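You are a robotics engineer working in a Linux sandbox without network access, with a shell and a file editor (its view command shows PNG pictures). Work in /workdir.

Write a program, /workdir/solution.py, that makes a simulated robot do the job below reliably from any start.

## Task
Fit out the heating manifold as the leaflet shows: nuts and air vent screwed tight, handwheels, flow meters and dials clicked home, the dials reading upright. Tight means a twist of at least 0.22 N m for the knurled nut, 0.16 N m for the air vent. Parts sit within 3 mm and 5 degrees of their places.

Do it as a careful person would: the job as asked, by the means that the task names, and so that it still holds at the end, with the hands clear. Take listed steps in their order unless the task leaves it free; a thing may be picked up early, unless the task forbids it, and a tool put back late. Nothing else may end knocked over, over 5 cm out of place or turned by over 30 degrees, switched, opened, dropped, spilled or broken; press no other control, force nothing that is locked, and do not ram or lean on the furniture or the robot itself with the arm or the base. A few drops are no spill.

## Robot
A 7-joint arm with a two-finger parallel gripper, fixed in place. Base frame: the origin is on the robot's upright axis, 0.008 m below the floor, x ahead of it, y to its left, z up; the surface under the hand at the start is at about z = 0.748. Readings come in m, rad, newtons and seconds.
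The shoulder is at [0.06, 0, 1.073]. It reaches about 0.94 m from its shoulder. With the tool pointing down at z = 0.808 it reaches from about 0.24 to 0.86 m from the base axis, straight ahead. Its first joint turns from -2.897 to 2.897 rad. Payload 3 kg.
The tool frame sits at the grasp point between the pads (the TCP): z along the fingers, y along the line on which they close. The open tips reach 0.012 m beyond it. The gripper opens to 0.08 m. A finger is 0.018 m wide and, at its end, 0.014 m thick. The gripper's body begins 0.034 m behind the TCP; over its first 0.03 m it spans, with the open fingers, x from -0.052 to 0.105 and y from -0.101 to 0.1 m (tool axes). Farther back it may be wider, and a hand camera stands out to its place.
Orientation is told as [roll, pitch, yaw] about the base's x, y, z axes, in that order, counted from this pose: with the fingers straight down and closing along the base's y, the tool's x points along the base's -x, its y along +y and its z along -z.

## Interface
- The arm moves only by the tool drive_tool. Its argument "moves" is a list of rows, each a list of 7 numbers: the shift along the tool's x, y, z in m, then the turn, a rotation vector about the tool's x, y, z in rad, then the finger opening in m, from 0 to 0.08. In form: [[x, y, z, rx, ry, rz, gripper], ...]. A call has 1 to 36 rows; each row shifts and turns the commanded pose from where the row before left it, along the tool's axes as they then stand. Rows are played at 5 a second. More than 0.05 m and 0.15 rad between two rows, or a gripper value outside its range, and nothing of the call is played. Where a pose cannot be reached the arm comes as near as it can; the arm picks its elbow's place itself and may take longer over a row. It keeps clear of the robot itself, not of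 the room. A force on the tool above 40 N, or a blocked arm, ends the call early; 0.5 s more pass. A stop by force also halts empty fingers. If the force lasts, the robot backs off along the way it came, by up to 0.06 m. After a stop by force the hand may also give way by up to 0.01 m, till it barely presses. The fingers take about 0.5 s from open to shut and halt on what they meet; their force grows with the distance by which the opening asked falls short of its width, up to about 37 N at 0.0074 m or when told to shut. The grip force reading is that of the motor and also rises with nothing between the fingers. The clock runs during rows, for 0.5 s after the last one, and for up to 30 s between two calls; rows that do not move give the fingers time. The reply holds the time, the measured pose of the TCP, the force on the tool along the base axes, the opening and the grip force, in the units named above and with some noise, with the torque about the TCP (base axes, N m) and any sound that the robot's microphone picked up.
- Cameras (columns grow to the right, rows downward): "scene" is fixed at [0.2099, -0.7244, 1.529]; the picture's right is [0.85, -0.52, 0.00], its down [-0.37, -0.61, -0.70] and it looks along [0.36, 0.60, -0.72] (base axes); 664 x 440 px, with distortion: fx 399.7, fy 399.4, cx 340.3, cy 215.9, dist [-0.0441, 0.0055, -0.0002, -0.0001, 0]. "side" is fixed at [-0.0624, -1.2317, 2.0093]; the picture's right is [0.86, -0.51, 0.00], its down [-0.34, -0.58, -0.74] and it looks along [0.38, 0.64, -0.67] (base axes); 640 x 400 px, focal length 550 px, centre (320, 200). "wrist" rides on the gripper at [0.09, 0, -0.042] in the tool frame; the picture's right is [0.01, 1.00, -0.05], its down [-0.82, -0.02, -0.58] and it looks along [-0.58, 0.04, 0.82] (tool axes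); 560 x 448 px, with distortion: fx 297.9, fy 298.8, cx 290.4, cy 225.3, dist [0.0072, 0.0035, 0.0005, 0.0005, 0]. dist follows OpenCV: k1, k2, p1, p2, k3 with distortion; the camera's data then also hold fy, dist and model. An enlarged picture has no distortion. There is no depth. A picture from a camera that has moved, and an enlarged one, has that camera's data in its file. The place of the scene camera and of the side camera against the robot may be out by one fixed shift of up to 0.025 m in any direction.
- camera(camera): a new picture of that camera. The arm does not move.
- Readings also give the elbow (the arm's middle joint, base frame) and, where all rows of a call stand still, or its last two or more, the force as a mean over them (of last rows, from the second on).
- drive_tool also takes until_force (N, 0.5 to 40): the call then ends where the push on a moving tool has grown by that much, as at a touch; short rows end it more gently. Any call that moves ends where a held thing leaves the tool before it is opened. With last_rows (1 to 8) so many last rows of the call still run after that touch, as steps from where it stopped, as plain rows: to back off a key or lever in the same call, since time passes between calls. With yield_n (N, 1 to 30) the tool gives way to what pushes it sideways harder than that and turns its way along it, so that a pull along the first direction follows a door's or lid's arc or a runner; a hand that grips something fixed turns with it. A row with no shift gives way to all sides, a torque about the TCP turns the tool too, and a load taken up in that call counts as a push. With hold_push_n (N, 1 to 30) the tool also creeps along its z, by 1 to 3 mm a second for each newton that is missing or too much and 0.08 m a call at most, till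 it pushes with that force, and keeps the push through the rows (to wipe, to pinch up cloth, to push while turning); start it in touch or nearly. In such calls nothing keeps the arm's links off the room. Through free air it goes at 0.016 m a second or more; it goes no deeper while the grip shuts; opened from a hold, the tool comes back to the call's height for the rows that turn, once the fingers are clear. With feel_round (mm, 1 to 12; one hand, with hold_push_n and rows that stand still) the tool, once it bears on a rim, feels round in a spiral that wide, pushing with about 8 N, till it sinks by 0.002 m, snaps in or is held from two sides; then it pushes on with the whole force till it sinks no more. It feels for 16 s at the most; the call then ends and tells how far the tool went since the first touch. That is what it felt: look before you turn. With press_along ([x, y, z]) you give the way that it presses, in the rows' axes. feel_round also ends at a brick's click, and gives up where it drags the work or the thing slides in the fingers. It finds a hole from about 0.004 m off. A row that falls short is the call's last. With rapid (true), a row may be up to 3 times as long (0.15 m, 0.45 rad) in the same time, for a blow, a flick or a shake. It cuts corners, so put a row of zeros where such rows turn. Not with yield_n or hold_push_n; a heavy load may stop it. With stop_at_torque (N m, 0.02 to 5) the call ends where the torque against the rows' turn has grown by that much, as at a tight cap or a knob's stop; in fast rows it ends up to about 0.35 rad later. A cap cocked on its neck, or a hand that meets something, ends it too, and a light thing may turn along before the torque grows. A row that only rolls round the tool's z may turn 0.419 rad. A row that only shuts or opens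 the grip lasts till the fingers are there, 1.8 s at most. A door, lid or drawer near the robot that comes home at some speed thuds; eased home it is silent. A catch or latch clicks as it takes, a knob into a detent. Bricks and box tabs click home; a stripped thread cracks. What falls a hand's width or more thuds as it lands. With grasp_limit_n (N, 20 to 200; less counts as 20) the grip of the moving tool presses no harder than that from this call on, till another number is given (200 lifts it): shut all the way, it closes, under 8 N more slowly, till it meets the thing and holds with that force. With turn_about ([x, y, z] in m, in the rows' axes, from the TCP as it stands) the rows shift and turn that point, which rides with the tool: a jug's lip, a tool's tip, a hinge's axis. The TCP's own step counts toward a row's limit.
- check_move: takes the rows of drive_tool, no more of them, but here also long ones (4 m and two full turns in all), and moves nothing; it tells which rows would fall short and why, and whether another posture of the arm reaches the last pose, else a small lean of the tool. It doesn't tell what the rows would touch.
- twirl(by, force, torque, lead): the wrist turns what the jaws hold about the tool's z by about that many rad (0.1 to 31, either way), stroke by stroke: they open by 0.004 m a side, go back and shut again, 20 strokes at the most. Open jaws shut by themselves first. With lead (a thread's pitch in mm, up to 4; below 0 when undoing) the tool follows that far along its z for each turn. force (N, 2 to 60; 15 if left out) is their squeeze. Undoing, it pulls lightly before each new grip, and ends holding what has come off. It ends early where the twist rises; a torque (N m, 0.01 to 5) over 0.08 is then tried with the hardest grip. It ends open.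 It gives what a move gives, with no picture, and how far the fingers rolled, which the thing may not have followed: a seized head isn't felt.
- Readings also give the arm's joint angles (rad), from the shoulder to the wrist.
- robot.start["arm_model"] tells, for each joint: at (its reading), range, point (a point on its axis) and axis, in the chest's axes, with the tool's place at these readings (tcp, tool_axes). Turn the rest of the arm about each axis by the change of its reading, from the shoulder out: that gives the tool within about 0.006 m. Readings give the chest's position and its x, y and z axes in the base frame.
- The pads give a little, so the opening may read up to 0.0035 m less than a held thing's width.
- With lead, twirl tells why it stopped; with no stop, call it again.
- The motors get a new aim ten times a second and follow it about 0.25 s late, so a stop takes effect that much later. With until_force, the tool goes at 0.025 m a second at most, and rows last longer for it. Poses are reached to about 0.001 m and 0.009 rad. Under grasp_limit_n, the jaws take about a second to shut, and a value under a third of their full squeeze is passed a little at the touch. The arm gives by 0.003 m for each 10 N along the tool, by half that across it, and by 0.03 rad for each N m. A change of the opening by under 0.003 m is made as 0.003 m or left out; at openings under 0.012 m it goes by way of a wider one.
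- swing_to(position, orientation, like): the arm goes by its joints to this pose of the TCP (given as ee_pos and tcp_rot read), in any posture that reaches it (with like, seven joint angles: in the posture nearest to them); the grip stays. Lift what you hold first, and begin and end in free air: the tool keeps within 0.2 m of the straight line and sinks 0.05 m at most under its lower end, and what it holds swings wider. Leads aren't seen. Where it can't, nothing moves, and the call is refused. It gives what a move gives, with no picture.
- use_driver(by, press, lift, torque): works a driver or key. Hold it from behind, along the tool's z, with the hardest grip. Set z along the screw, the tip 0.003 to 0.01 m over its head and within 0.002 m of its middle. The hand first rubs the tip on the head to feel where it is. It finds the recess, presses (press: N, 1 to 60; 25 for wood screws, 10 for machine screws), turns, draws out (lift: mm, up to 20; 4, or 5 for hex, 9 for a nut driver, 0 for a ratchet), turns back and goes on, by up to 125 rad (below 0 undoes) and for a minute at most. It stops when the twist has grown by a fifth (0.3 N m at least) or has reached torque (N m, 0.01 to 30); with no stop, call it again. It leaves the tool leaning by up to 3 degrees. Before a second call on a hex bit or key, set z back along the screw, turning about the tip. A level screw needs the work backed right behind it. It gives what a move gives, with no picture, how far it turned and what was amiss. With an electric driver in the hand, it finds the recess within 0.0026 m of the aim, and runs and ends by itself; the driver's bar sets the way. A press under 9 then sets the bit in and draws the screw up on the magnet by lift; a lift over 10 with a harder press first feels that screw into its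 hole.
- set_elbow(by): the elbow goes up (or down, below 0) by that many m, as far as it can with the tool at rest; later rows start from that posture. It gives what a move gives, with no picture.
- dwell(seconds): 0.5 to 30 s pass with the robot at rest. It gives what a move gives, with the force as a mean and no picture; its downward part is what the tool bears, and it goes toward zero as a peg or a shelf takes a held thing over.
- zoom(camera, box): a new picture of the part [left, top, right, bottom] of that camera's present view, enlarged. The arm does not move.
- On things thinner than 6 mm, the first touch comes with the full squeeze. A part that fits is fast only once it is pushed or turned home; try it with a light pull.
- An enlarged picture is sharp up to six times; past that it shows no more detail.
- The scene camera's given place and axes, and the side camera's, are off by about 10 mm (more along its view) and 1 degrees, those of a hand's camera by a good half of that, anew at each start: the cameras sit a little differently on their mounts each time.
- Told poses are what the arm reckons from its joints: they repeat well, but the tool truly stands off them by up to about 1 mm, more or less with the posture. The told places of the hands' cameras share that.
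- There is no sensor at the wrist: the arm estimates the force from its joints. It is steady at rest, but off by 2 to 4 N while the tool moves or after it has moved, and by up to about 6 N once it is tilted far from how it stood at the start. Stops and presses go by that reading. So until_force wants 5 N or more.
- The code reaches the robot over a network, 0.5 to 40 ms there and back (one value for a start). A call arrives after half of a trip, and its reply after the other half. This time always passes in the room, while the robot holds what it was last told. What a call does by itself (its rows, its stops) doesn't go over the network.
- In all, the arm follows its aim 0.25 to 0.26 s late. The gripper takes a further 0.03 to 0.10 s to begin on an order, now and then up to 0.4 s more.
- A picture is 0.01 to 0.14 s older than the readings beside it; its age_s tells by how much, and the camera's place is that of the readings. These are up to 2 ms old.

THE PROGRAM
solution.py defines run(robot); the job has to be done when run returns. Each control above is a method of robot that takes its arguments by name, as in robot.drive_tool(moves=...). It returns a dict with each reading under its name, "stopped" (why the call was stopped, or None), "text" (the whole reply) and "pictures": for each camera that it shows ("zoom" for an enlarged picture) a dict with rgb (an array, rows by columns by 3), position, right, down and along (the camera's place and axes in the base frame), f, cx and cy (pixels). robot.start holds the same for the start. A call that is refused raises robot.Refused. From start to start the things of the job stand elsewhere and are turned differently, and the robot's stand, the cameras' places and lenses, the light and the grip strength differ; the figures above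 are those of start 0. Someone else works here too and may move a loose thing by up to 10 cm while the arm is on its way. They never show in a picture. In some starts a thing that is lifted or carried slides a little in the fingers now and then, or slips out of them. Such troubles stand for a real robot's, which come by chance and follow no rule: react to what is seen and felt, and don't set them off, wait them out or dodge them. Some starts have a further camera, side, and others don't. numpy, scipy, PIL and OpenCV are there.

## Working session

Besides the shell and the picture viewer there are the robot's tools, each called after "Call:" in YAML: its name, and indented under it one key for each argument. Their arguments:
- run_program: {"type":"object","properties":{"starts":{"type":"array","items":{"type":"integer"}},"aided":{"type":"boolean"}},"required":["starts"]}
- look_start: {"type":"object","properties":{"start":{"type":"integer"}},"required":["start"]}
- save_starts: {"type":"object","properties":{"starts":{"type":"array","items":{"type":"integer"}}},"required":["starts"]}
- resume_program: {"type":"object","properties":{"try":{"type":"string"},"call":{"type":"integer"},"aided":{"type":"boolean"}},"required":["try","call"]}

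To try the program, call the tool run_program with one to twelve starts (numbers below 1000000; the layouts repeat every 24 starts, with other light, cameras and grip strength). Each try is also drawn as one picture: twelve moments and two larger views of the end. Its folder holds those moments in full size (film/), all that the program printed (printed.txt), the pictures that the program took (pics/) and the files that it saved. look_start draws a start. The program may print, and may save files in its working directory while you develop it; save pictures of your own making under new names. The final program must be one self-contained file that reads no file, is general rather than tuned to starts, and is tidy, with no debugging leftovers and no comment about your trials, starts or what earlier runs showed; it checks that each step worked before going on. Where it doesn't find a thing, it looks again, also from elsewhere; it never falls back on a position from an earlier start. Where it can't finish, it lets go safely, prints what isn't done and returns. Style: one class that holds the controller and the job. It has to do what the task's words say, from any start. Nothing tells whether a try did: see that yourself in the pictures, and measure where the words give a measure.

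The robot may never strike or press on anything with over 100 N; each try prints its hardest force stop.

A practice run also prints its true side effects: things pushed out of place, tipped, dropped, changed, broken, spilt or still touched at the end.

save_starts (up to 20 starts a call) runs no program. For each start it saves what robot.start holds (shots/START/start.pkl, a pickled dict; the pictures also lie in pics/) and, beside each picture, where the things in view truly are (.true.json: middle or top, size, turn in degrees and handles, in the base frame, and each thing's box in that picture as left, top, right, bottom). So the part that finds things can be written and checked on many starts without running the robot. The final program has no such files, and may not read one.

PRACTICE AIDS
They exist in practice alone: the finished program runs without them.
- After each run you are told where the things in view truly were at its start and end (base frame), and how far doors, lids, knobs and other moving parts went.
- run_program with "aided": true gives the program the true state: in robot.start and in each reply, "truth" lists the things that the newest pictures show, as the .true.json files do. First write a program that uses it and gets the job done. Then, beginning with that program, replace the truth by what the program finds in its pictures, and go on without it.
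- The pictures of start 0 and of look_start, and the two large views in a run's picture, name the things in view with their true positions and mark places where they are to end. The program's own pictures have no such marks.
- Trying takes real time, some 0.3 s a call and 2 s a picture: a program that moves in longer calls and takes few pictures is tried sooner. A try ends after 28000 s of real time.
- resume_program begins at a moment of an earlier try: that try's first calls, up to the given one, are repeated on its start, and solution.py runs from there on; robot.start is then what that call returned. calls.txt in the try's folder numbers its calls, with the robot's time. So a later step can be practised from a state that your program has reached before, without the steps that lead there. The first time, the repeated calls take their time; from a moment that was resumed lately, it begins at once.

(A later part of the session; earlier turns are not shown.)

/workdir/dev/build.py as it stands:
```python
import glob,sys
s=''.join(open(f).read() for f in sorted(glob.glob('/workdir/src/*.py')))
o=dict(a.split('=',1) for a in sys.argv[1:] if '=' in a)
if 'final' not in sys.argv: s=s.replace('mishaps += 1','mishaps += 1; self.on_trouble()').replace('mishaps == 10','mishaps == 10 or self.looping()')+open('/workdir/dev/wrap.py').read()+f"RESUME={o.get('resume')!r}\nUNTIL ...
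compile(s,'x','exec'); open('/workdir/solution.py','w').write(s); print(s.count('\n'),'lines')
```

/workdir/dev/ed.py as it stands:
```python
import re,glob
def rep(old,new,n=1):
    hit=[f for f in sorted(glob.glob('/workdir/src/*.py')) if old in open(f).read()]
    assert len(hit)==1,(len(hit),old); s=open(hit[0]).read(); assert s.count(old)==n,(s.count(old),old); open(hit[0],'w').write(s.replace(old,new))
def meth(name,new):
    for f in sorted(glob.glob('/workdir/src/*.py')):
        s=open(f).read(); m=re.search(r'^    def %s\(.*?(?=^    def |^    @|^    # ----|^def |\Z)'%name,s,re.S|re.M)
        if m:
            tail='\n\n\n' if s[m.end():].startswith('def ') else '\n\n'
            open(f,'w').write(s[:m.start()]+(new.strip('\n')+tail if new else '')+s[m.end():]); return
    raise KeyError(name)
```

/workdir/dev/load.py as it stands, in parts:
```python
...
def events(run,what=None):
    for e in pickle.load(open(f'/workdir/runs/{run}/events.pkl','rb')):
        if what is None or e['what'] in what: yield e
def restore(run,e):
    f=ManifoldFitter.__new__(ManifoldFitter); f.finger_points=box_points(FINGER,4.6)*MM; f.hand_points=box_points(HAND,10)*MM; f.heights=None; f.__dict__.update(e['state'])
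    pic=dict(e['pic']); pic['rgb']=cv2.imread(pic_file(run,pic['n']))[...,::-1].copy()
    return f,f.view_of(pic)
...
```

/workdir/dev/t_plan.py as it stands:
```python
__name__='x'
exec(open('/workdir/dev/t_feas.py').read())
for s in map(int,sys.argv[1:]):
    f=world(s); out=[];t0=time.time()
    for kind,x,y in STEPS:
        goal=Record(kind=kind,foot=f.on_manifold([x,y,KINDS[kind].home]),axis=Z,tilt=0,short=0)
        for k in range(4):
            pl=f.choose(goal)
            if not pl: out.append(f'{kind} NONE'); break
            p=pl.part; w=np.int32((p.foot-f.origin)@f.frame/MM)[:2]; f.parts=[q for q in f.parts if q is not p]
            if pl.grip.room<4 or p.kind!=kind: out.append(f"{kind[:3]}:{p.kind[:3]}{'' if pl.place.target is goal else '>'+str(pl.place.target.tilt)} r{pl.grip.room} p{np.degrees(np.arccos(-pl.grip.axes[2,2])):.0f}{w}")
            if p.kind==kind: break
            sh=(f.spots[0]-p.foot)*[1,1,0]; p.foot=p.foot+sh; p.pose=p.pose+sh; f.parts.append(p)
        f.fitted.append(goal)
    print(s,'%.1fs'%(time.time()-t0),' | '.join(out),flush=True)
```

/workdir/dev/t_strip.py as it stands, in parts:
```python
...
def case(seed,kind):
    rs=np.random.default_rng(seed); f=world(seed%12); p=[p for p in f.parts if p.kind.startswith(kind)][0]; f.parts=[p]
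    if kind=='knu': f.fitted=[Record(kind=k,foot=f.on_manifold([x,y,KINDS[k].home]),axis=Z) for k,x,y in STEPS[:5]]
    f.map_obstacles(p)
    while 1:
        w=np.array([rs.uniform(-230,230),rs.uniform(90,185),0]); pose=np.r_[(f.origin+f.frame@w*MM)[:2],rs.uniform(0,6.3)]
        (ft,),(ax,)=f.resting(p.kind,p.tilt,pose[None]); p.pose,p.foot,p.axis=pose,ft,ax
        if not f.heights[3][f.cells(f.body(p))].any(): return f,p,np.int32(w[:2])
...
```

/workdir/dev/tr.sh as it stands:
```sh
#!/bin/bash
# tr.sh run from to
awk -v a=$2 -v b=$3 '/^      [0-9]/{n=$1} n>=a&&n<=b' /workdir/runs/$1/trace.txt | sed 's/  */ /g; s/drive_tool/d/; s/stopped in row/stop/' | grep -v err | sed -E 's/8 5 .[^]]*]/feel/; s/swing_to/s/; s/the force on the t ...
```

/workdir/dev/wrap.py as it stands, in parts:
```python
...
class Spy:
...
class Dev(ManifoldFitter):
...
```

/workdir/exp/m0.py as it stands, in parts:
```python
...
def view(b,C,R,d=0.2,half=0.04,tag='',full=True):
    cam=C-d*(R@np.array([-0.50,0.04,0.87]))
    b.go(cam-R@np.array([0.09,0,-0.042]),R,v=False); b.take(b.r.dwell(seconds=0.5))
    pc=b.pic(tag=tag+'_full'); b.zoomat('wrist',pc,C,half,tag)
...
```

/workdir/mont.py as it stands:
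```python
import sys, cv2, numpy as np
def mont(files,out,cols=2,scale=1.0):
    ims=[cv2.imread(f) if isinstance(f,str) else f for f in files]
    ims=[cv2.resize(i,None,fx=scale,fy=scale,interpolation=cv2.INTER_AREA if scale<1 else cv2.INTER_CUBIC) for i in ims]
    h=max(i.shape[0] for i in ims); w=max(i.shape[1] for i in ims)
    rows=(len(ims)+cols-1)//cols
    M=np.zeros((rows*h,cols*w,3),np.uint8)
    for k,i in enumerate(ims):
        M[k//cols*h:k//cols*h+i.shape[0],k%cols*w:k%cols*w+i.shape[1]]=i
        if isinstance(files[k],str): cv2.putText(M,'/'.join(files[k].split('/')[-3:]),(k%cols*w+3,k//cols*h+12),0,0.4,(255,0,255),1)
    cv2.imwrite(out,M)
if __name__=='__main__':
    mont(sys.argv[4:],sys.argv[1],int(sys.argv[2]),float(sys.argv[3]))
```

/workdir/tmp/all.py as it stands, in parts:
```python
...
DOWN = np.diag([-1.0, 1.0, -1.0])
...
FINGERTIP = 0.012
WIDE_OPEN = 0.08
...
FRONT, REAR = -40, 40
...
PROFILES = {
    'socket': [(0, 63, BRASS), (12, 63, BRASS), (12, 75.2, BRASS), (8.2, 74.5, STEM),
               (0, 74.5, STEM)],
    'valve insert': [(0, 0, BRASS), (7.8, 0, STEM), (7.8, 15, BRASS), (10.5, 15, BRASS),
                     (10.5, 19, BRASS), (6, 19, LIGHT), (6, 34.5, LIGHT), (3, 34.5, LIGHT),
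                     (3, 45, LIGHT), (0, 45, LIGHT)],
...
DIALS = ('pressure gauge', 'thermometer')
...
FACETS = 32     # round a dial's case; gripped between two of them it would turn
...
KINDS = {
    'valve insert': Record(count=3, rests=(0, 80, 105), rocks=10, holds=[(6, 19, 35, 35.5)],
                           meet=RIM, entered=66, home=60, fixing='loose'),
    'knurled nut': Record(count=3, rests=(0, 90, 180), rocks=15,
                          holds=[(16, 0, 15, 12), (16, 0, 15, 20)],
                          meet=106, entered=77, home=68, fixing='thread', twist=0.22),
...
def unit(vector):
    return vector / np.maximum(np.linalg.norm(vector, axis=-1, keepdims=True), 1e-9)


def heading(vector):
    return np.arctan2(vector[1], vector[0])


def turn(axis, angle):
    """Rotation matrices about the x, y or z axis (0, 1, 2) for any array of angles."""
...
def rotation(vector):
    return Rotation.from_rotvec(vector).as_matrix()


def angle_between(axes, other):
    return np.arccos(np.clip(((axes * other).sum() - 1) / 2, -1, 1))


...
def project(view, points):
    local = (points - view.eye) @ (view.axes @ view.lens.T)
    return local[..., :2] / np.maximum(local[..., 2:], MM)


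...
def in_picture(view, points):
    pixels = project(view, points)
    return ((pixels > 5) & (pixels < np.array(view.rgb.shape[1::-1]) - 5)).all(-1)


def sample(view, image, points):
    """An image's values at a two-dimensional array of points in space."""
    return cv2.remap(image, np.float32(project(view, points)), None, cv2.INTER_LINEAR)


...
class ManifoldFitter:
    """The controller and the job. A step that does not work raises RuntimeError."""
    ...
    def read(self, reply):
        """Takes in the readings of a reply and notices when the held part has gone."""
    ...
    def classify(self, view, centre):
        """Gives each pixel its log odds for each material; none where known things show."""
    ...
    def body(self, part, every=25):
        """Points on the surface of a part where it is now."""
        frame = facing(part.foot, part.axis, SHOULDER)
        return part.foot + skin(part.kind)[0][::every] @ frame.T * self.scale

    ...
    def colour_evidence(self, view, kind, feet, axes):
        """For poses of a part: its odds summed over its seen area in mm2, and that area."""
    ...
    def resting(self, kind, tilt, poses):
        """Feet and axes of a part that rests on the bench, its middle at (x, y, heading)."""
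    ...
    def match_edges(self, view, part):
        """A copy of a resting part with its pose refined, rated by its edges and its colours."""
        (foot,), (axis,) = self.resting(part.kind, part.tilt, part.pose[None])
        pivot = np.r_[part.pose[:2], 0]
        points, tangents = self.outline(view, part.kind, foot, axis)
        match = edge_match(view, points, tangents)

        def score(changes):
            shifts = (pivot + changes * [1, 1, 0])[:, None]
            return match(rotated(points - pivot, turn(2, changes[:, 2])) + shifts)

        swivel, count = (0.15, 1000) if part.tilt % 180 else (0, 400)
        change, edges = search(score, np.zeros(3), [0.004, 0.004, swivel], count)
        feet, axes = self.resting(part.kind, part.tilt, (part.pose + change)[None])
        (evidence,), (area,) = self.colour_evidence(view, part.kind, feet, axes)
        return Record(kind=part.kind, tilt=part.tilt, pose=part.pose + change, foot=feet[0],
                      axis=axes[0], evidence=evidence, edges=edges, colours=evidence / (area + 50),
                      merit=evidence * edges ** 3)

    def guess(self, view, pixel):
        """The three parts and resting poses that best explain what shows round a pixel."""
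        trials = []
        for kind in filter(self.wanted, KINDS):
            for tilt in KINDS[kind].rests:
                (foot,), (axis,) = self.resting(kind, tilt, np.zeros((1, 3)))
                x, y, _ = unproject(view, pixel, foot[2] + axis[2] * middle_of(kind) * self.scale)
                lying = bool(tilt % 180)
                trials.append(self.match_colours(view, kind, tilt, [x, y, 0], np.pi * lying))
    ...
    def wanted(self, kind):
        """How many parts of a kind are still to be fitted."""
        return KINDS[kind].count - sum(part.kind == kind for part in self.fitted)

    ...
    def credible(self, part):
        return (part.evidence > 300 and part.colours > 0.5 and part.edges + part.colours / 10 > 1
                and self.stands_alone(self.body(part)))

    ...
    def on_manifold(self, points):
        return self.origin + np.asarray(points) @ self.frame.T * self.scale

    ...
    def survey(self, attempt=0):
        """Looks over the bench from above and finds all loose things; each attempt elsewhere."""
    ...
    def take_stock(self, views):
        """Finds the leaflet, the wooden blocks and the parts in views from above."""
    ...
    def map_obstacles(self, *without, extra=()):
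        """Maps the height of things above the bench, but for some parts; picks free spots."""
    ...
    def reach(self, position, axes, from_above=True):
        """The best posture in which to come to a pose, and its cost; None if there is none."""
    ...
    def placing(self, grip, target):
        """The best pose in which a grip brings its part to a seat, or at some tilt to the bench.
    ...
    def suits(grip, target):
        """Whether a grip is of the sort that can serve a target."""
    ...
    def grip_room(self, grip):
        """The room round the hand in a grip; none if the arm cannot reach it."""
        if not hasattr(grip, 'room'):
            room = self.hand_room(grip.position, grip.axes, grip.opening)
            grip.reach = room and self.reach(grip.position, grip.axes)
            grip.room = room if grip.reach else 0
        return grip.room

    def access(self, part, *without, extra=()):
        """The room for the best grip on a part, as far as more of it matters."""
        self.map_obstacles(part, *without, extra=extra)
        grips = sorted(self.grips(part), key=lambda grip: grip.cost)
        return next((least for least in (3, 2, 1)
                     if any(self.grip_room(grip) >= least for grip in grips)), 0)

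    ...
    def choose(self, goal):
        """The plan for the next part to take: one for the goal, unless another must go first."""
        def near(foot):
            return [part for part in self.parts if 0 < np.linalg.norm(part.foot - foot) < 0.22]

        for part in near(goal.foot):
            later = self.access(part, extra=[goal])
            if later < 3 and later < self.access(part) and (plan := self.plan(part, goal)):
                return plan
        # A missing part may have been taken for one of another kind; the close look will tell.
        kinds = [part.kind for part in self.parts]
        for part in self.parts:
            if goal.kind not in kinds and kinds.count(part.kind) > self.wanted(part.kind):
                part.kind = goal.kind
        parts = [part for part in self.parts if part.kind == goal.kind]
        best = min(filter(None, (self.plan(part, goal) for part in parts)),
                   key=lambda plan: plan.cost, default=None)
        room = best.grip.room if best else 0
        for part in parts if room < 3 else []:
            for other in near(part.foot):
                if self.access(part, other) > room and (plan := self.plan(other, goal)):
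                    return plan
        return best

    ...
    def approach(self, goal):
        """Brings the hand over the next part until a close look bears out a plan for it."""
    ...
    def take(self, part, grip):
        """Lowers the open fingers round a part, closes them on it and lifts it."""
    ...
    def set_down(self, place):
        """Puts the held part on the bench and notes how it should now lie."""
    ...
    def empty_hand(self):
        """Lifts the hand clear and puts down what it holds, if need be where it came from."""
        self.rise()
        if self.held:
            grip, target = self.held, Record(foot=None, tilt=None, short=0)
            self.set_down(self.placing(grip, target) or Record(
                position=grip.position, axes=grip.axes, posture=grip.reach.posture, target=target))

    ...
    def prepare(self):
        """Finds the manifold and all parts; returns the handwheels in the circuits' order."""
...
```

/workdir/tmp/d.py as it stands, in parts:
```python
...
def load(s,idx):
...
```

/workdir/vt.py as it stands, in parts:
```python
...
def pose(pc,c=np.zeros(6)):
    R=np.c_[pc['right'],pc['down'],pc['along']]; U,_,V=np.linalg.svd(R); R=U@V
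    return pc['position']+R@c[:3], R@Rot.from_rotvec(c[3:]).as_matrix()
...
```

```bash
cd /workdir && cat > tmp/e.py <<'EOF'
exec(open('dev/ed.py').read())
meth('grips','''
    def grips(self, part, awkward=False):
        """Tool poses in which the pads hold a resting part, free of obstacles or not.

        Awkward ones are off its middle, or askew so that it swings round as the fingers close.
        """
        holds = [(2 * radius, *band) for radius, *band in KINDS[part.kind].holds]
        if part.tilt % 180:
            ways = list(itertools.product((0, 180), (0, 8, -8, 16, -16), holds))
            length = PROFILES[part.kind][-1][1]
            ways += [(yaw, 0, (length, None, None, length / 2)) for yaw in (90, 270)]
            offsets = [(skew, 0) for skew in (0, 0.1, -0.1, 0.25, -0.25, 0.5, -0.5)]
            bearing = part.pose[2]
        else:
            ways = list(itertools.product((np.arange(FACETS) + 0.5) * 360 / FACETS, (0,), holds))
            offsets = list(itertools.product((0, 0.065, -0.065), (0, 0.005, -0.005)))
            bearing = getattr(part, 'up', heading(self.frame[:, 1]))
        for (yaw, roll, (width, low, high, level)), pitch, gap, (skew, shift) in itertools.product(
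                ways, range(-50, 51, 5), (0.007, 0.003), offsets if awkward else offsets[:1]):
            axes = (rotation(part.axis * np.radians(roll)) @ turn(2, bearing + np.radians(yaw))
                    @ turn(1, np.radians(pitch)) @ DOWN)
            opening = min(width * self.scale + 2 * gap + 0.025 * abs(skew), WIDE_OPEN)
            position = part.foot + part.axis * level * self.scale + shift * axes[:, 0]
            depth = np.abs(axes[2]) @ [0.009, opening / 2 + 0.014, FINGERTIP]
            position = position + unit(Z - axes[:, 1] * axes[2, 1]) * max(
                0, self.origin[2] + depth + 0.002 - position[2])
            foot, axis = (part.foot - position) @ axes, part.axis @ axes
            axes, contact = turn(2, skew) @ axes, 8 - 20 * abs(skew)
            if low is not None:
                band = foot + np.arange(low + 0.5, high)[:, None] * axis * self.scale
                contact = (np.abs(band[:, ::2] - [0, 0.0025]) < 0.0085).all(1).sum()
            if contact >= 5:
                cost = (0.15 * max(0, 12 - contact) + abs(roll) / 12 + abs(pitch) / 60
                        + 4 * abs(skew) + 100 * abs(shift) + 0.7 * (gap < 0.005)
                        + (angle_between(self.axes, axes) > 0.35))
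                cost += sum(4 if angle_between(other.axes, axes) < 0.5 else 2
                            for other in self.tried
                            if np.linalg.norm(other.position - position) < 0.015)
                yield Record(kind=part.kind, position=position, axes=axes, opening=opening,
                             width=width * self.scale, foot=foot, axis=axis, cost=cost,
                             up=turn(2, bearing) @ X @ axes, level=level, tilt=part.tilt)
''')
meth('plan','''
    def cheapest(self, part, targets, rooms, awkward=False):
        """The cheapest grip and placing for the most room and the first target that have any."""
        grips = sorted(self.grips(part, awkward), key=lambda grip: grip.cost)
        for least, target in itertools.product(rooms, targets):
            best = None
            for grip in grips:
                if (not self.suits(grip, target) or best and grip.cost > best.cost
                        or self.grip_room(grip) < least):
                    continue
                cost = grip.cost + grip.reach.cost + 0.8 * (5 - grip.room)
                place = not (best and cost > best.cost) and self.placing(grip, target)
                if place and not (best and cost + place.cost > best.cost):
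                    best = Record(part=part, grip=grip, place=place, cost=cost + place.cost)
            if best:
                best.room = 0 if awkward else least
                best.cost += 10 * (target.foot is None) + 20 * (4 - best.room)
                return best
        return None

    def plan(self, part, goal):
        """A grip and a target for a part: the goal if possible, else a better lie on the bench."""
        self.map_obstacles(part)
        if part.tilt == 180:
            targets = [Record(foot=None, tilt=90, short=short) for short in (0, 5, 10, 15)]
        else:
            targets = [Record(foot=None, tilt=0, short=short)
                       for short in range(0, KINDS[part.kind].rocks + 1, 5)]
        aside = Record(foot=None, tilt=None, short=0)
        targets = [goal, *targets, aside] if part.kind == goal.kind else [aside, *targets]
        return (self.cheapest(part, targets, (4, 3, 2))
                or self.cheapest(part, [aside], (3, 2, 1), awkward=True))
''')
rep("room = best.grip.room if best else 0","room = best.room if best else 0")
rep("""            later = self.access(part, extra=[goal])
            if later < 3 and later < self.access(part) and (plan := self.plan(part, goal)):
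                return plan
""","""            later = self.access(part, extra=[goal])
            hemmed_in = later < 2 or later == 2 < self.access(part)
            if hemmed_in and (plan := self.plan(part, goal)):
                return plan
""")
EOF
python tmp/e.py; cat > tmp/t2.py <<'EOF'
import sys; sys.argv=sys.argv[:1]
exec(open('/workdir/dev/t_strip.py').read())
for kind,seeds in (('knu',(59,66)),('blu',(30,66)),('flo',(6,42,54,66,78,80,83,95)),('pre',(6,))):
    for seed in seeds:
        f,p,w=case(seed,kind); t0=time.time()
        goal=Record(kind=p.kind,foot=f.on_manifold([60,40,KINDS[p.kind].home]),axis=Z,tilt=0,short=0)
        pl=f.plan(p,goal)
        print(kind,seed,w,pl and (pl.grip.room,pl.grip.level,'%.3f'%pl.grip.opening,pl.grip.foot*1000,'skew %.0f'%np.degrees(np.arcsin(pl.grip.axes[:,1]@p.axis))),'%.0fs'%(time.time()-t0),flush=True)
EOF
(python dev/t_plan.py 0 1 2 3 4 5 6 7 8 9 10 11 > tmp/o1.txt &); timeout 550 python tmp/t2.py; sleep 150; cat tmp/o1.txt
```

```text
knu 59 [-56 107] None 6s
knu 66 [-76 103] (2, 20, '0.047', array([-6.69,  0.  , 19.36]), 'skew 0') 5s
blu 30 [ 42 113] (1, 22, '0.049', array([-1.86,  0.  , 21.3 ]), 'skew 0') 5s
blu 66 [-76 103] (2, 22, '0.049', array([-1.86,  0.  , 21.3 ]), 'skew 0') 5s
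flo 6 [-225  182] None 2s
flo 42 [ 83 103] None 1s
flo 54 [-215  131] (4, 44, '0.041', array([40.7 , -0.  , 11.28]), 'skew 28') 1s
flo 66 [-76 103] (2, 27.5, '0.070', array([  0.03, -26.39,  -0.18]), 'skew 79') 1s
flo 78 [175 104] None 1s
flo 80 [ 43 145] (3, 53, '0.041', array([47.04, -0.  , 13.58]), 'skew -28') 1s
flo 83 [-88 122] (3, 53, '0.041', array([-47.05,  -0.  , -20.91]), 'skew -28') 2s
flo 95 [-54 128] (2, 22, '0.050', array([18.07, -0.  , 12.8 ]), 'skew -28') 2s
pre 6 [-225  182] (3, 34, '0.049', array([-18.36,   0.  ,  23.36]), 'skew 0') 4s
0 25.5s flo:flo>None r3 p15[ 76 159]
1 20.1s 
2 31.4s blu:blu>0 r3 p10[-92 103] | flo:the>None r5 p25[292 180]
3 26.3s flo:flo>None r3 p10[ 66 136]
4 23.2s 
5 14.8s 
6 16.5s air:air>None r2 p22[449 138] | gre:gre r3 p0[203 -17]
7 25.9s 
```

```bash
cd /workdir && tail -4 tmp/o1.txt; cat > tmp/e.py <<'EOF'
exec(open('dev/ed.py').read())
rep("(0, 0.1, -0.1, 0.25, -0.25, 0.5, -0.5)","(0, 0.1, -0.1, 0.3, -0.3, 0.5, -0.5, 0.7, -0.7)")
rep("0.025 * abs(skew)","0.04 * abs(skew)")
EOF
python tmp/e.py; timeout 550 python tmp/t2.py | grep flo; grep STEP runs/030_start104/trace.txt | sed -n 11p; cat > exp/skew.py <<'EOF'
_grips = ManifoldFitter.grips
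def run(robot):
    f = Dev(Spy(robot)); f.prepare()
    goal = Record(kind='flow meter', foot=f.on_manifold([0, FRONT, 59]), axis=Z, tilt=0, short=0)
    aside = Record(foot=None, tilt=None, short=0)
    def plan(part, goal):
        f.map_obstacles(part); return f.cheapest(part, [aside], (3, 2, 1), awkward=True)
    f.plan = plan
    for level, skew in ((44, .7), (53, .7), (22, .7), (44, .5), (53, .3), (22, .3)):
        f.grips = lambda part, awkward=False: [g for g in _grips(f, part, awkward) if not awkward or g.level == level and abs(abs(np.arcsin(g.axes[:, 1] @ part.axis)) - skew) < .05]
        try:
            p = f.approach(goal); f.take(p.part, p.grip); o = f.opening; f.set_down(p.place); print(level, skew, 'ok', o, p.grip.width)
        except RuntimeError as e:
            print(level, skew, e, f.robot.n); f.empty_hand(); f.survey()
EOF
python dev/build.py extra=exp/skew.py resume=/workdir/runs/030_start104/state10.pkl
```

```text
6 16.5s air:air>None r2 p22[449 138] | gre:gre r3 p0[203 -17]
7 25.9s 
8 28.0s yel:pre>None r4 p30[ 34 102]
9 17.9s val:flo>None r2 p17[ 32 140]
flo 6 [-225  182] None 2s
flo 42 [ 83 103] None 1s
flo 54 [-215  131] (4, 53, '0.057', array([-50.12,   0.  ,   8.66]), 'skew -40') 1s
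flo 66 [-76 103] (2, 27.5, '0.071', array([  0.03, -26.39,  -0.18]), 'skew 79') 1s
flo 78 [175 104] (2, 22, '0.065', array([-21.1 ,  -0.  ,   4.76]), 'skew -39') 2s
flo 80 [ 43 145] (3, 53, '0.048', array([47.04, -0.  , 13.58]), 'skew -28') 1s
flo 83 [-88 122] (3, 44, '0.041', array([-40.37,  -0.  , -14.04]), 'skew -17') 2s
flo 95 [-54 128] (3, 22, '0.066', array([17.7, -0. , 13.8]), 'skew -39') 2s
STEP 10 flow meter (-60, -40) after call 309 t 1039.7
1514 lines
```

```bash
cd /workdir && cat > tmp/e.py <<'EOF'
exec(open('dev/ed.py').read())
rep("""            later = self.access(part, extra=[goal])
            hemmed_in = later < 2 or later == 2 < self.access(part)
            if hemmed_in and (plan := self.plan(part, goal)):
""","""            if self.hemmed_in(part, goal) and (plan := self.plan(part, goal)):
""")
rep("""    def cheapest(self""","""    def hemmed_in(self, part, goal):
        \"\"\"Whether a part will be hard to get at once the goal's part has been fitted.\"\"\"
        later = self.access(part, extra=[goal])
        return later < 3 and (later < self.access(part)
                              or self.access(part, *self.parts, extra=[goal]) < 2)

    def cheapest(self""")
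EOF
python tmp/e.py; pkill -f t_plan; python dev/build.py extra=exp/skew.py resume=/workdir/runs/030_start104/state10.pkl; (python dev/t_plan.py 8 9 10 11 > tmp/o1.txt &)
```

```text
1518 lines
```

Call:
resume_program:
  try: "030_start104"
  call: 309

```text
start 104: the program crashed; ended at 1053 s after 5 calls; force stops 0; side effects: none; picture: runs/031_start104/film.png
truly, at the start (base frame, m): valve insert middle [0.619, -0.129, 0.767], turned 115.0 degrees; valve insert middle [0.683, 0.054, 0.767], turned -70.0 degrees; valve insert middle [0.84, -0.271, 0.767], turned -72.0 degrees; knurled nut middle [0.884, -0.037, 0.752], turned -41.0 degrees; knurled nut middle [0.767, -0.338, 0.752], turned -29.0 degrees; knurled nut middle [0.671, -0.116, 0.752], turned -153.0 degrees; blue handwheel middle [0.168, -0.558, 0.756], turned -136.0 degrees; green handwheel middle [0.277, -0.573, 0.756], turned -109.0 degrees; yellow handwheel middle [0.323, -0.563, 0.756], turned -132.0 degrees; flow meter middle [0.15, -0.709, 0.756], turned 1.0 degrees; flow meter middle [0.242, -0.523, 0.756], turned 90.0 degrees; flow meter middle [0.223, -0.743, 0.756], turned 15.0 degrees; pressure gauge middle [0.545, -0.49, 0.764], turned 94.0 degrees; dial thermometer middle [0.124, -0.589, 0.764], turned 77.0 degrees; air vent middle [0.06, -0.658, 0.76], turned 136.0 degrees; meter block middle [0.293, -0.638, 0.754], turned -167.0 degrees
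truly, at the end (base frame, m): valve insert middle [0.566, -0.381, 0.823], turned 132.0 degrees; valve insert middle [0.525, -0.419, 0.823], turned -65.0 degrees; valve insert middle [0.485, -0.458, 0.823], turned -89.0 degrees; knurled nut middle [0.526, -0.419, 0.816], turned 103.0 degrees; knurled nut middle [0.485, -0.458, 0.816], turned -28.0 degrees; knurled nut middle [0.566, -0.38, 0.816], turned 116.0 degrees; blue handwheel middle [0.566, -0.38, 0.845], turned -84.0 degrees; green handwheel middle [0.526, -0.419, 0.845], turned -165.0 degrees; yellow handwheel middle [0.485, -0.458, 0.845], turned 58.0 degrees; flow meter middle [0.15, -0.709, 0.756], turned 1.0 degrees; flow meter middle [0.242, -0.523, 0.756], turned 90.0 degrees; flow meter middle [0.223, -0.743, 0.756], turned 15.0 degrees; pressure gauge middle [0.495, -0.08, 0.764], turned 109.0 degrees; dial thermometer middle [0.124, -0.589, 0.764], turned 77.0 degrees; air vent middle [0.443, -0.498, 0.828], turned 158.0 degrees; meter block middle [0.293, -0.638, 0.754], turned -167.0 degrees
Traceback (most recent call last):
  File "solution.py", line 1516, in run
    p = f.approach(goal); f.take(p.part, p.grip); o = f.opening; f.set_down(p.place); print(level, skew, 'ok', o, p.grip.width)
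  File "solution.py", line 1460, in approach
    p = super().approach(*a); g = p.grip
  File "solution.py", line 1205, in approach
    part = self.inspect(plan.part, views)
  File "solution.py", line 1453, in inspect
    s.target = t; s.nviews = len(V); p = super().inspect(t, V); s.note('inspect', p.kind, p.tilt, 'moved', (p.pose - t.pose) * [1000, 1000, 57], 'e%.2f c%.1f' % (p.edges, p.colours), len(s.parts)); return p
                                         ~~~~~~~~~~~~~~~^^^^^^
  File "solution.py", line 907, in inspect
    view = self.classify(self.look(), target.foot)
                         ~~~~~~~~~^^
  File "solution.py", line 1451, in look
    s.event(who, state(s)); return v
    ~~~~~~~^^^^^^^^^^^^^^^
  File "solution.py", line 1447, in event
    s.events.append(dict(k, what=what, state=st, pic=s.robot.pic, truth=s.robot.truth)); pickle.dump(s.events, open('events.pkl', 'wb'))
                                                                                         ~~~~~~~~~~~^^^^^^^^^^^^^^^^^^^^^^^^^^^^^^^^^^^^
AttributeError: Can't get local object 'run.<locals>.plan'
```

```bash
cd /workdir && sed -i 's/^def run(robot):/Dev.event = lambda *a, **k: None\ndef run(robot):/' exp/skew.py && python dev/build.py extra=exp/skew.py resume=/workdir/runs/030_start104/state10.pkl; cat tmp/o1.txt
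```

```text
1519 lines
8 26.3s yel:pre>None r4 p30[ 34 102]
9 23.6s 
10 19.2s 
11 27.1s knu:knu>0 r2 p5[ -8 114]
```

Call:
resume_program:
  try: "030_start104"
  call: 309

```text
start 104: the program ran to its end; ended at 1280 s after 93 calls; force stops 0; side effects: none; picture: runs/032_start104/film.png
truly, at the start (base frame, m): valve insert middle [0.619, -0.129, 0.767], turned 115.0 degrees; valve insert middle [0.683, 0.054, 0.767], turned -70.0 degrees; valve insert middle [0.84, -0.271, 0.767], turned -72.0 degrees; knurled nut middle [0.884, -0.037, 0.752], turned -41.0 degrees; knurled nut middle [0.767, -0.338, 0.752], turned -29.0 degrees; knurled nut middle [0.671, -0.116, 0.752], turned -153.0 degrees; blue handwheel middle [0.168, -0.558, 0.756], turned -136.0 degrees; green handwheel middle [0.277, -0.573, 0.756], turned -109.0 degrees; yellow handwheel middle [0.323, -0.563, 0.756], turned -132.0 degrees; flow meter middle [0.15, -0.709, 0.756], turned 1.0 degrees; flow meter middle [0.242, -0.523, 0.756], turned 90.0 degrees; flow meter middle [0.223, -0.743, 0.756], turned 15.0 degrees; pressure gauge middle [0.545, -0.49, 0.764], turned 94.0 degrees; dial thermometer middle [0.124, -0.589, 0.764], turned 77.0 degrees; air vent middle [0.06, -0.658, 0.76], turned 136.0 degrees; meter block middle [0.293, -0.638, 0.754], turned -167.0 degrees
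truly, at the end (base frame, m): knurled nut middle [0.526, -0.419, 0.816], turned 103.0 degrees; knurled nut middle [0.485, -0.458, 0.816], turned -28.0 degrees; knurled nut middle [0.566, -0.38, 0.816], turned 116.0 degrees; blue handwheel middle [0.566, -0.38, 0.845], turned -84.0 degrees; green handwheel middle [0.526, -0.419, 0.845], turned -165.0 degrees; yellow handwheel middle [0.485, -0.458, 0.845], turned 58.0 degrees; flow meter middle [0.226, -0.326, 0.756], turned -124.0 degrees; flow meter middle [0.242, -0.523, 0.756], turned 90.0 degrees; flow meter middle [0.353, -0.216, 0.756], turned -112.0 degrees; pressure gauge middle [0.495, -0.08, 0.764], turned 109.0 degrees; dial thermometer middle [0.124, -0.589, 0.764], turned 77.0 degrees; air vent middle [0.443, -0.498, 0.828], turned 158.0 degrees
44 0.7 ok 0.0128 0.014007615875419356
53 0.7 ok 0.0132 0.014007615875419356
22 0.7 ok 0.022 0.02241218540067097
44 0.5 the flow meter slipped out of the fingers 47
survey 66 2 {'pre': -1, 'the': 1}
53 0.3 ok 0.013 0.014007615875419356
22 0.3 ok 0.0224 0.02241218540067097
```

```bash
cd /workdir; dev/tr.sh 032_start104 43 48 150; cat > dev/t_dials.py <<'EOF'
exec(open('/workdir/dev/load.py').read())
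# merits of both dial kinds in every close look at a dial
L=[]
for run in sys.argv[1:]:
    out=[]
    for e in events(run,['inspect']):
        t=e['state']['target']
        if t.kind not in DIALS or t.tilt: continue
        f,v=restore(run,e); f.classify(v,t.foot)
        m=[f.match_edges(v,Record(kind=k,tilt=0,pose=t.pose)) for k in DIALS]
        out.append('%s %.2f'%(t.kind[0],m[0].merit/m[1].merit))
        c=np.int32(project(v,t.foot+.025*Z)); L.append(cv2.getRectSubPix(v.rgb[...,::-1].copy(),(150,150),tuple(map(float,c))))
    print(run,*out,flush=True)
mont(L[:48],'tmp/a.png',12,1)
EOF
python dev/t_dials.py $(cd runs; ls -d 024* 027* 030*)
```

```text
 43 1160.4 camera wrist >
 inspect flow meter 99 moved [-15.5 7.2 -9.5] e0.96 c2.2 5
 plan flow meter [ 323.8 -276.9 16. ] room 5 pitch 10 level 44 to (None, 0)
 44 1163.4 d 6 [ 52.3 -12.6 8.7 -28.9 0. 163.7] > [ 100.5 -450.6 841.6] F [0.0, -2.6, 1.5] Mz 0.07 o 0.048 0.1 
 45 1167.3 d 17 [-14.1 0. 80. 0. 0. 0. ] 10 > [ 100.5 -450.8 760.6] F [-0.4, -1.1, 1.1] Mz 0.09 o 0.048 0.1 
 46 1168.5 d 2 [0. 0. 0. 0. 0. 0.] > [ 100.4 -450.7 760.5] F [-0.4, -1.0, 1.1] Mz 0.09 o 0.013 27.0 
 47 1170.0 d 10 [ 30.9 0. -176.9 0. 0. 0. ] > [ 100.2 -450.5 874.9] F [-0.5, -0.1, -0.3] Mz -0.04 o 0.0 19.5 stop 6: the held thing left the tool; the
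 48 1171.5 d 5 [ 11.4 -0.3 -64.4 0. 0. 0. ] > [ 99.7 -449.6 940.2] F [-0.9, -0.4, -0.6] Mz -0.04 o 0.0 19.7 
024_start50 t 0.80 p 1.34 t 0.80 t 0.79
024_start51 p 1.49 p 1.35 t 0.60 t 0.76
024_start52 p 1.27 t 0.76 t 0.72
024_start53 p 1.38 t 0.70
024_start54 p 1.22 p 1.33 p 1.34 t 0.79
024_start55 p 1.21 t 0.72
024_start56 p 1.22 p 1.20 t 0.76 t 0.79
024_start57 p 1.24 p 1.24 t 0.77
024_start58 p 1.31 p 1.00 p 1.33 t 0.60 t 0.67
024_start59 p 1.23 p 1.22 t 0.71 t 0.69
024_start72 p 1.25 t 0.81 t 0.76 t 0.76
024_start97 p 1.26 t 0.78 t 0.82
027_start74 t 0.68 p 1.37 t 0.82 t 0.81
027_start75 p 1.50 p 1.26 t 0.71
027_start77 p 1.33 t 0.72
027_start79 p 1.19 t 0.65
027_start80
027_start96 p 1.38 t 0.77
030_start104 p 1.05 p 1.09 t 0.68 t 0.74
030_start76 p 1.21 t 0.78 t 0.79
030_start78 p 1.25 p 1.35 p 1.35 t 0.79
030_start81 p 1.13 p 1.20 t 0.77
030_start82 p 1.21 p 1.21 p 1.25 t 0.68 t 0.70 t 0.72
030_start83 p 1.33 p 1.29 t 0.79 t 0.77
```

View /workdir/tmp/a.png

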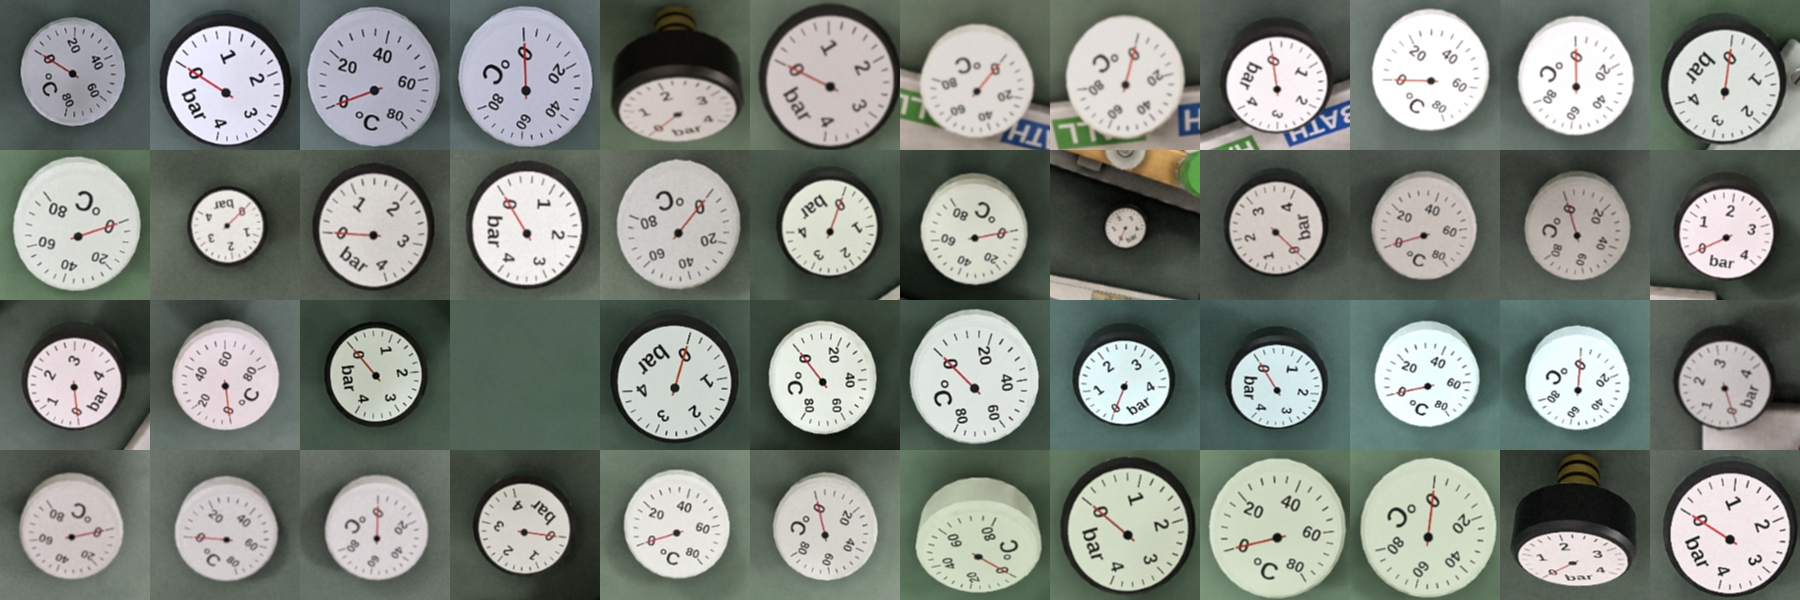

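```bash
cd /workdir && cat > dev/t_bezel.py <<'EOF'
exec(open('/workdir/dev/load.py').read())
R={k:[] for k in DIALS}
def ratio(f,v,foot):
    ring=turn(2,np.linspace(0,2*np.pi,60))[:,:,0]
    face,bezel=np.median(sample(v,v.rgb,foot+np.array([ring*12+39*Z,ring*20.7+38*Z])*f.scale),axis=(1,2))
    return bezel/face
for run in sys.argv[1:]:
    P=[p for p in pickle.load(open(f'runs/{run}/state0.pkl','rb'))['parts'] if p.kind in DIALS]
    for e in list(events(run,['survey']))[:6]+[e for e in events(run,['inspect']) if e['state']['target'].kind in DIALS]:
        f,v=restore(run,e); f.parts=[]; f.blocks=[]; done=False
        for p in P if e['what']=='survey' else [f.target]:
            if not in_picture(v,f.body(p)).all(): continue
            if not done: f.classify(v,p.foot); done=True
            m=f.match_edges(v,p)
            if f.credible(m): R[p.kind].append(ratio(f,v,m.foot))
for k in R: s=np.sort(R[k]); print(k,len(s),s[:6],s[-6:],np.median(s))
EOF
timeout 560 python dev/t_bezel.py $(cd runs; ls -d 024* 027* 030*)
```

```text
pressure gauge 105 [0.09 0.09 0.1  0.11 0.11 0.11] [0.44 0.44 0.44 0.45 0.45 0.89] 0.25646551724137934
thermometer 86 [0.92 0.92 0.93 0.93 0.94 0.94] [1.02 1.02 1.03 1.03 1.06 1.06] 0.979948741142771
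```

```bash
cd /workdir && sed -i "s/if f.credible(m): R\[p.kind\].append(ratio(f,v,m.foot))/if f.credible(m):\n                R[p.kind].append(ratio(f,v,m.foot))\n                if (R[p.kind][-1]<.7)!=(p.kind==DIALS[0]): print(run,e['what'],e['pic']['n'],m.edges,m.colours,m.merit,p.merit); mont([draw(f,v,[m],1)],'tmp\/a.png',1,1)/" dev/t_bezel.py && timeout 560 python dev/t_bezel.py $(cd runs; ls -d 024* 027* 030*)
```

```text
024_start58 inspect 353 1.1447120732272897 3.179151828653655 7490.780195782188 10107.068290505664
pressure gauge 105 [0.09 0.09 0.1  0.11 0.11 0.11] [0.44 0.44 0.44 0.45 0.45 0.89] 0.25646551724137934
thermometer 86 [0.92 0.92 0.93 0.93 0.94 0.94] [1.02 1.02 1.03 1.03 1.06 1.06] 0.979948741142771
```

View /workdir/tmp/a.png

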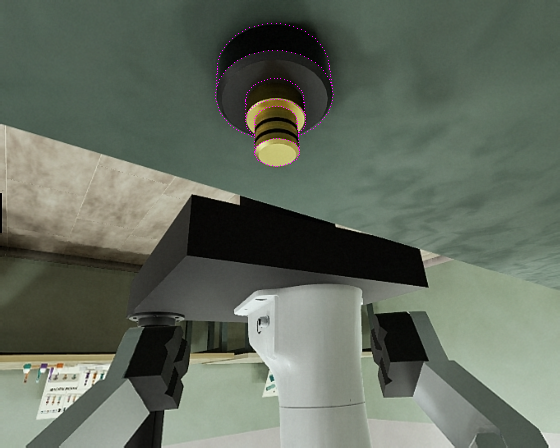

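```bash
cd /workdir && cat > tmp/e.py <<'EOF'
exec(open('dev/ed.py').read())
rep("""        feet, axes = self.resting(part.kind, part.tilt, (part.pose + change)[None])
        (evidence,), (area,) = self.colour_evidence(view, part.kind, feet, axes)
        return Record(kind=part.kind, tilt=part.tilt, pose=part.pose + change, foot=feet[0],
                      axis=axes[0], evidence=evidence, edges=edges, colours=evidence / (area + 50),
                      merit=evidence * edges ** 3)
""","""        feet, axes = self.resting(part.kind, part.tilt, (part.pose + change)[None])
        kind = self.which_dial(view, feet[0]) if part.kind in DIALS and not part.tilt else part.kind
        (evidence,), (area,) = self.colour_evidence(view, kind, feet, axes)
        return Record(kind=kind, tilt=part.tilt, pose=part.pose + change, foot=feet[0],
                      axis=axes[0], evidence=evidence, edges=edges, colours=evidence / (area + 50),
                      merit=evidence * edges ** 3)

    def which_dial(self, view, foot):
        \"\"\"Tells upright dials apart by whether the bezel is darker than the face.\"\"\"
        ring = turn(2, np.linspace(0, 2 * np.pi, 60))[:, :, 0]
        rings = foot + np.array([12 * ring + 39 * Z, 20.7 * ring + 38 * Z]) * self.scale
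        face, bezel = np.median(sample(view, view.rgb, rings), axis=(1, 2))
        return 'pressure gauge' if bezel < 0.7 * face else 'thermometer'
""")
EOF
python tmp/e.py; cat > tmp/t3.py <<'EOF'
exec(open('/workdir/dev/load.py').read())
for a in sys.argv[1:]:
    run,n=a.split(':'); EE=list(events(run,['survey']))
    for i in range(0,len(EE)-5,6):
        E=EE[i:i+6]
        if str(E[-1]['pic']['n'])!=n: continue
        R=[restore(run,e) for e in E]; f=R[-1][0]; f.take_stock([r[1] for r in R])
        print(a,len(f.blocks),{k[:3]: n for k in KINDS if (n := sum(p.kind == k for p in f.parts) - f.wanted(k))},flush=True)
EOF
(python tmp/t3.py 027_start75:242 024_start51:38 > tmp/o1.txt &); python tmp/t3.py 027_start77:44 024_start58:348; sleep 15; cat tmp/o1.txt
```

```text
027_start77:44 2 {}
024_start58:348 2 {}
027_start75:242 2 {}
```

```bash
cd /workdir && cat tmp/o1.txt; rm -rf tmp/src_v5; cp -r src tmp/src_v5; python dev/build.py final && awk 'length>100{print FILENAME": "FNR}' solution.py; python - <<'EOF'
import ast,re,collections
s=open('/workdir/solution.py').read(); t=ast.parse(s)
words=collections.Counter(re.findall(r'[A-Za-z_]\w*',s))
names=set()
for n in ast.walk(t):
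    if isinstance(n,(ast.FunctionDef,ast.ClassDef)): names.add(n.name)
    if isinstance(n,ast.Name) and isinstance(n.ctx,ast.Store): names.add(n.id)
    if isinstance(n,ast.Attribute) and isinstance(n.ctx,ast.Store): names.add(n.attr)
print([n for n in names if words[n]<2])
for f in ast.walk(t):
    if isinstance(f,ast.FunctionDef):
        st={n.id for n in ast.walk(f) if isinstance(n,ast.Name) and isinstance(n.ctx,ast.Store)}|{a.arg for a in f.args.args}
        ld={n.id for n in ast.walk(f) if isinstance(n,ast.Name) and isinstance(n.ctx,ast.Load)}
        if st-ld-{'_'}: print(f.name,st-ld)
EOF
grep -n "open(\|print(\|truth\|pickle" solution.py
```

```text
027_start75:242 2 {}
024_start51:38 2 {}
1424 lines
['__init__']
1418:            print(f'Stopped because {trouble}. Not fitted: {left}.')
```

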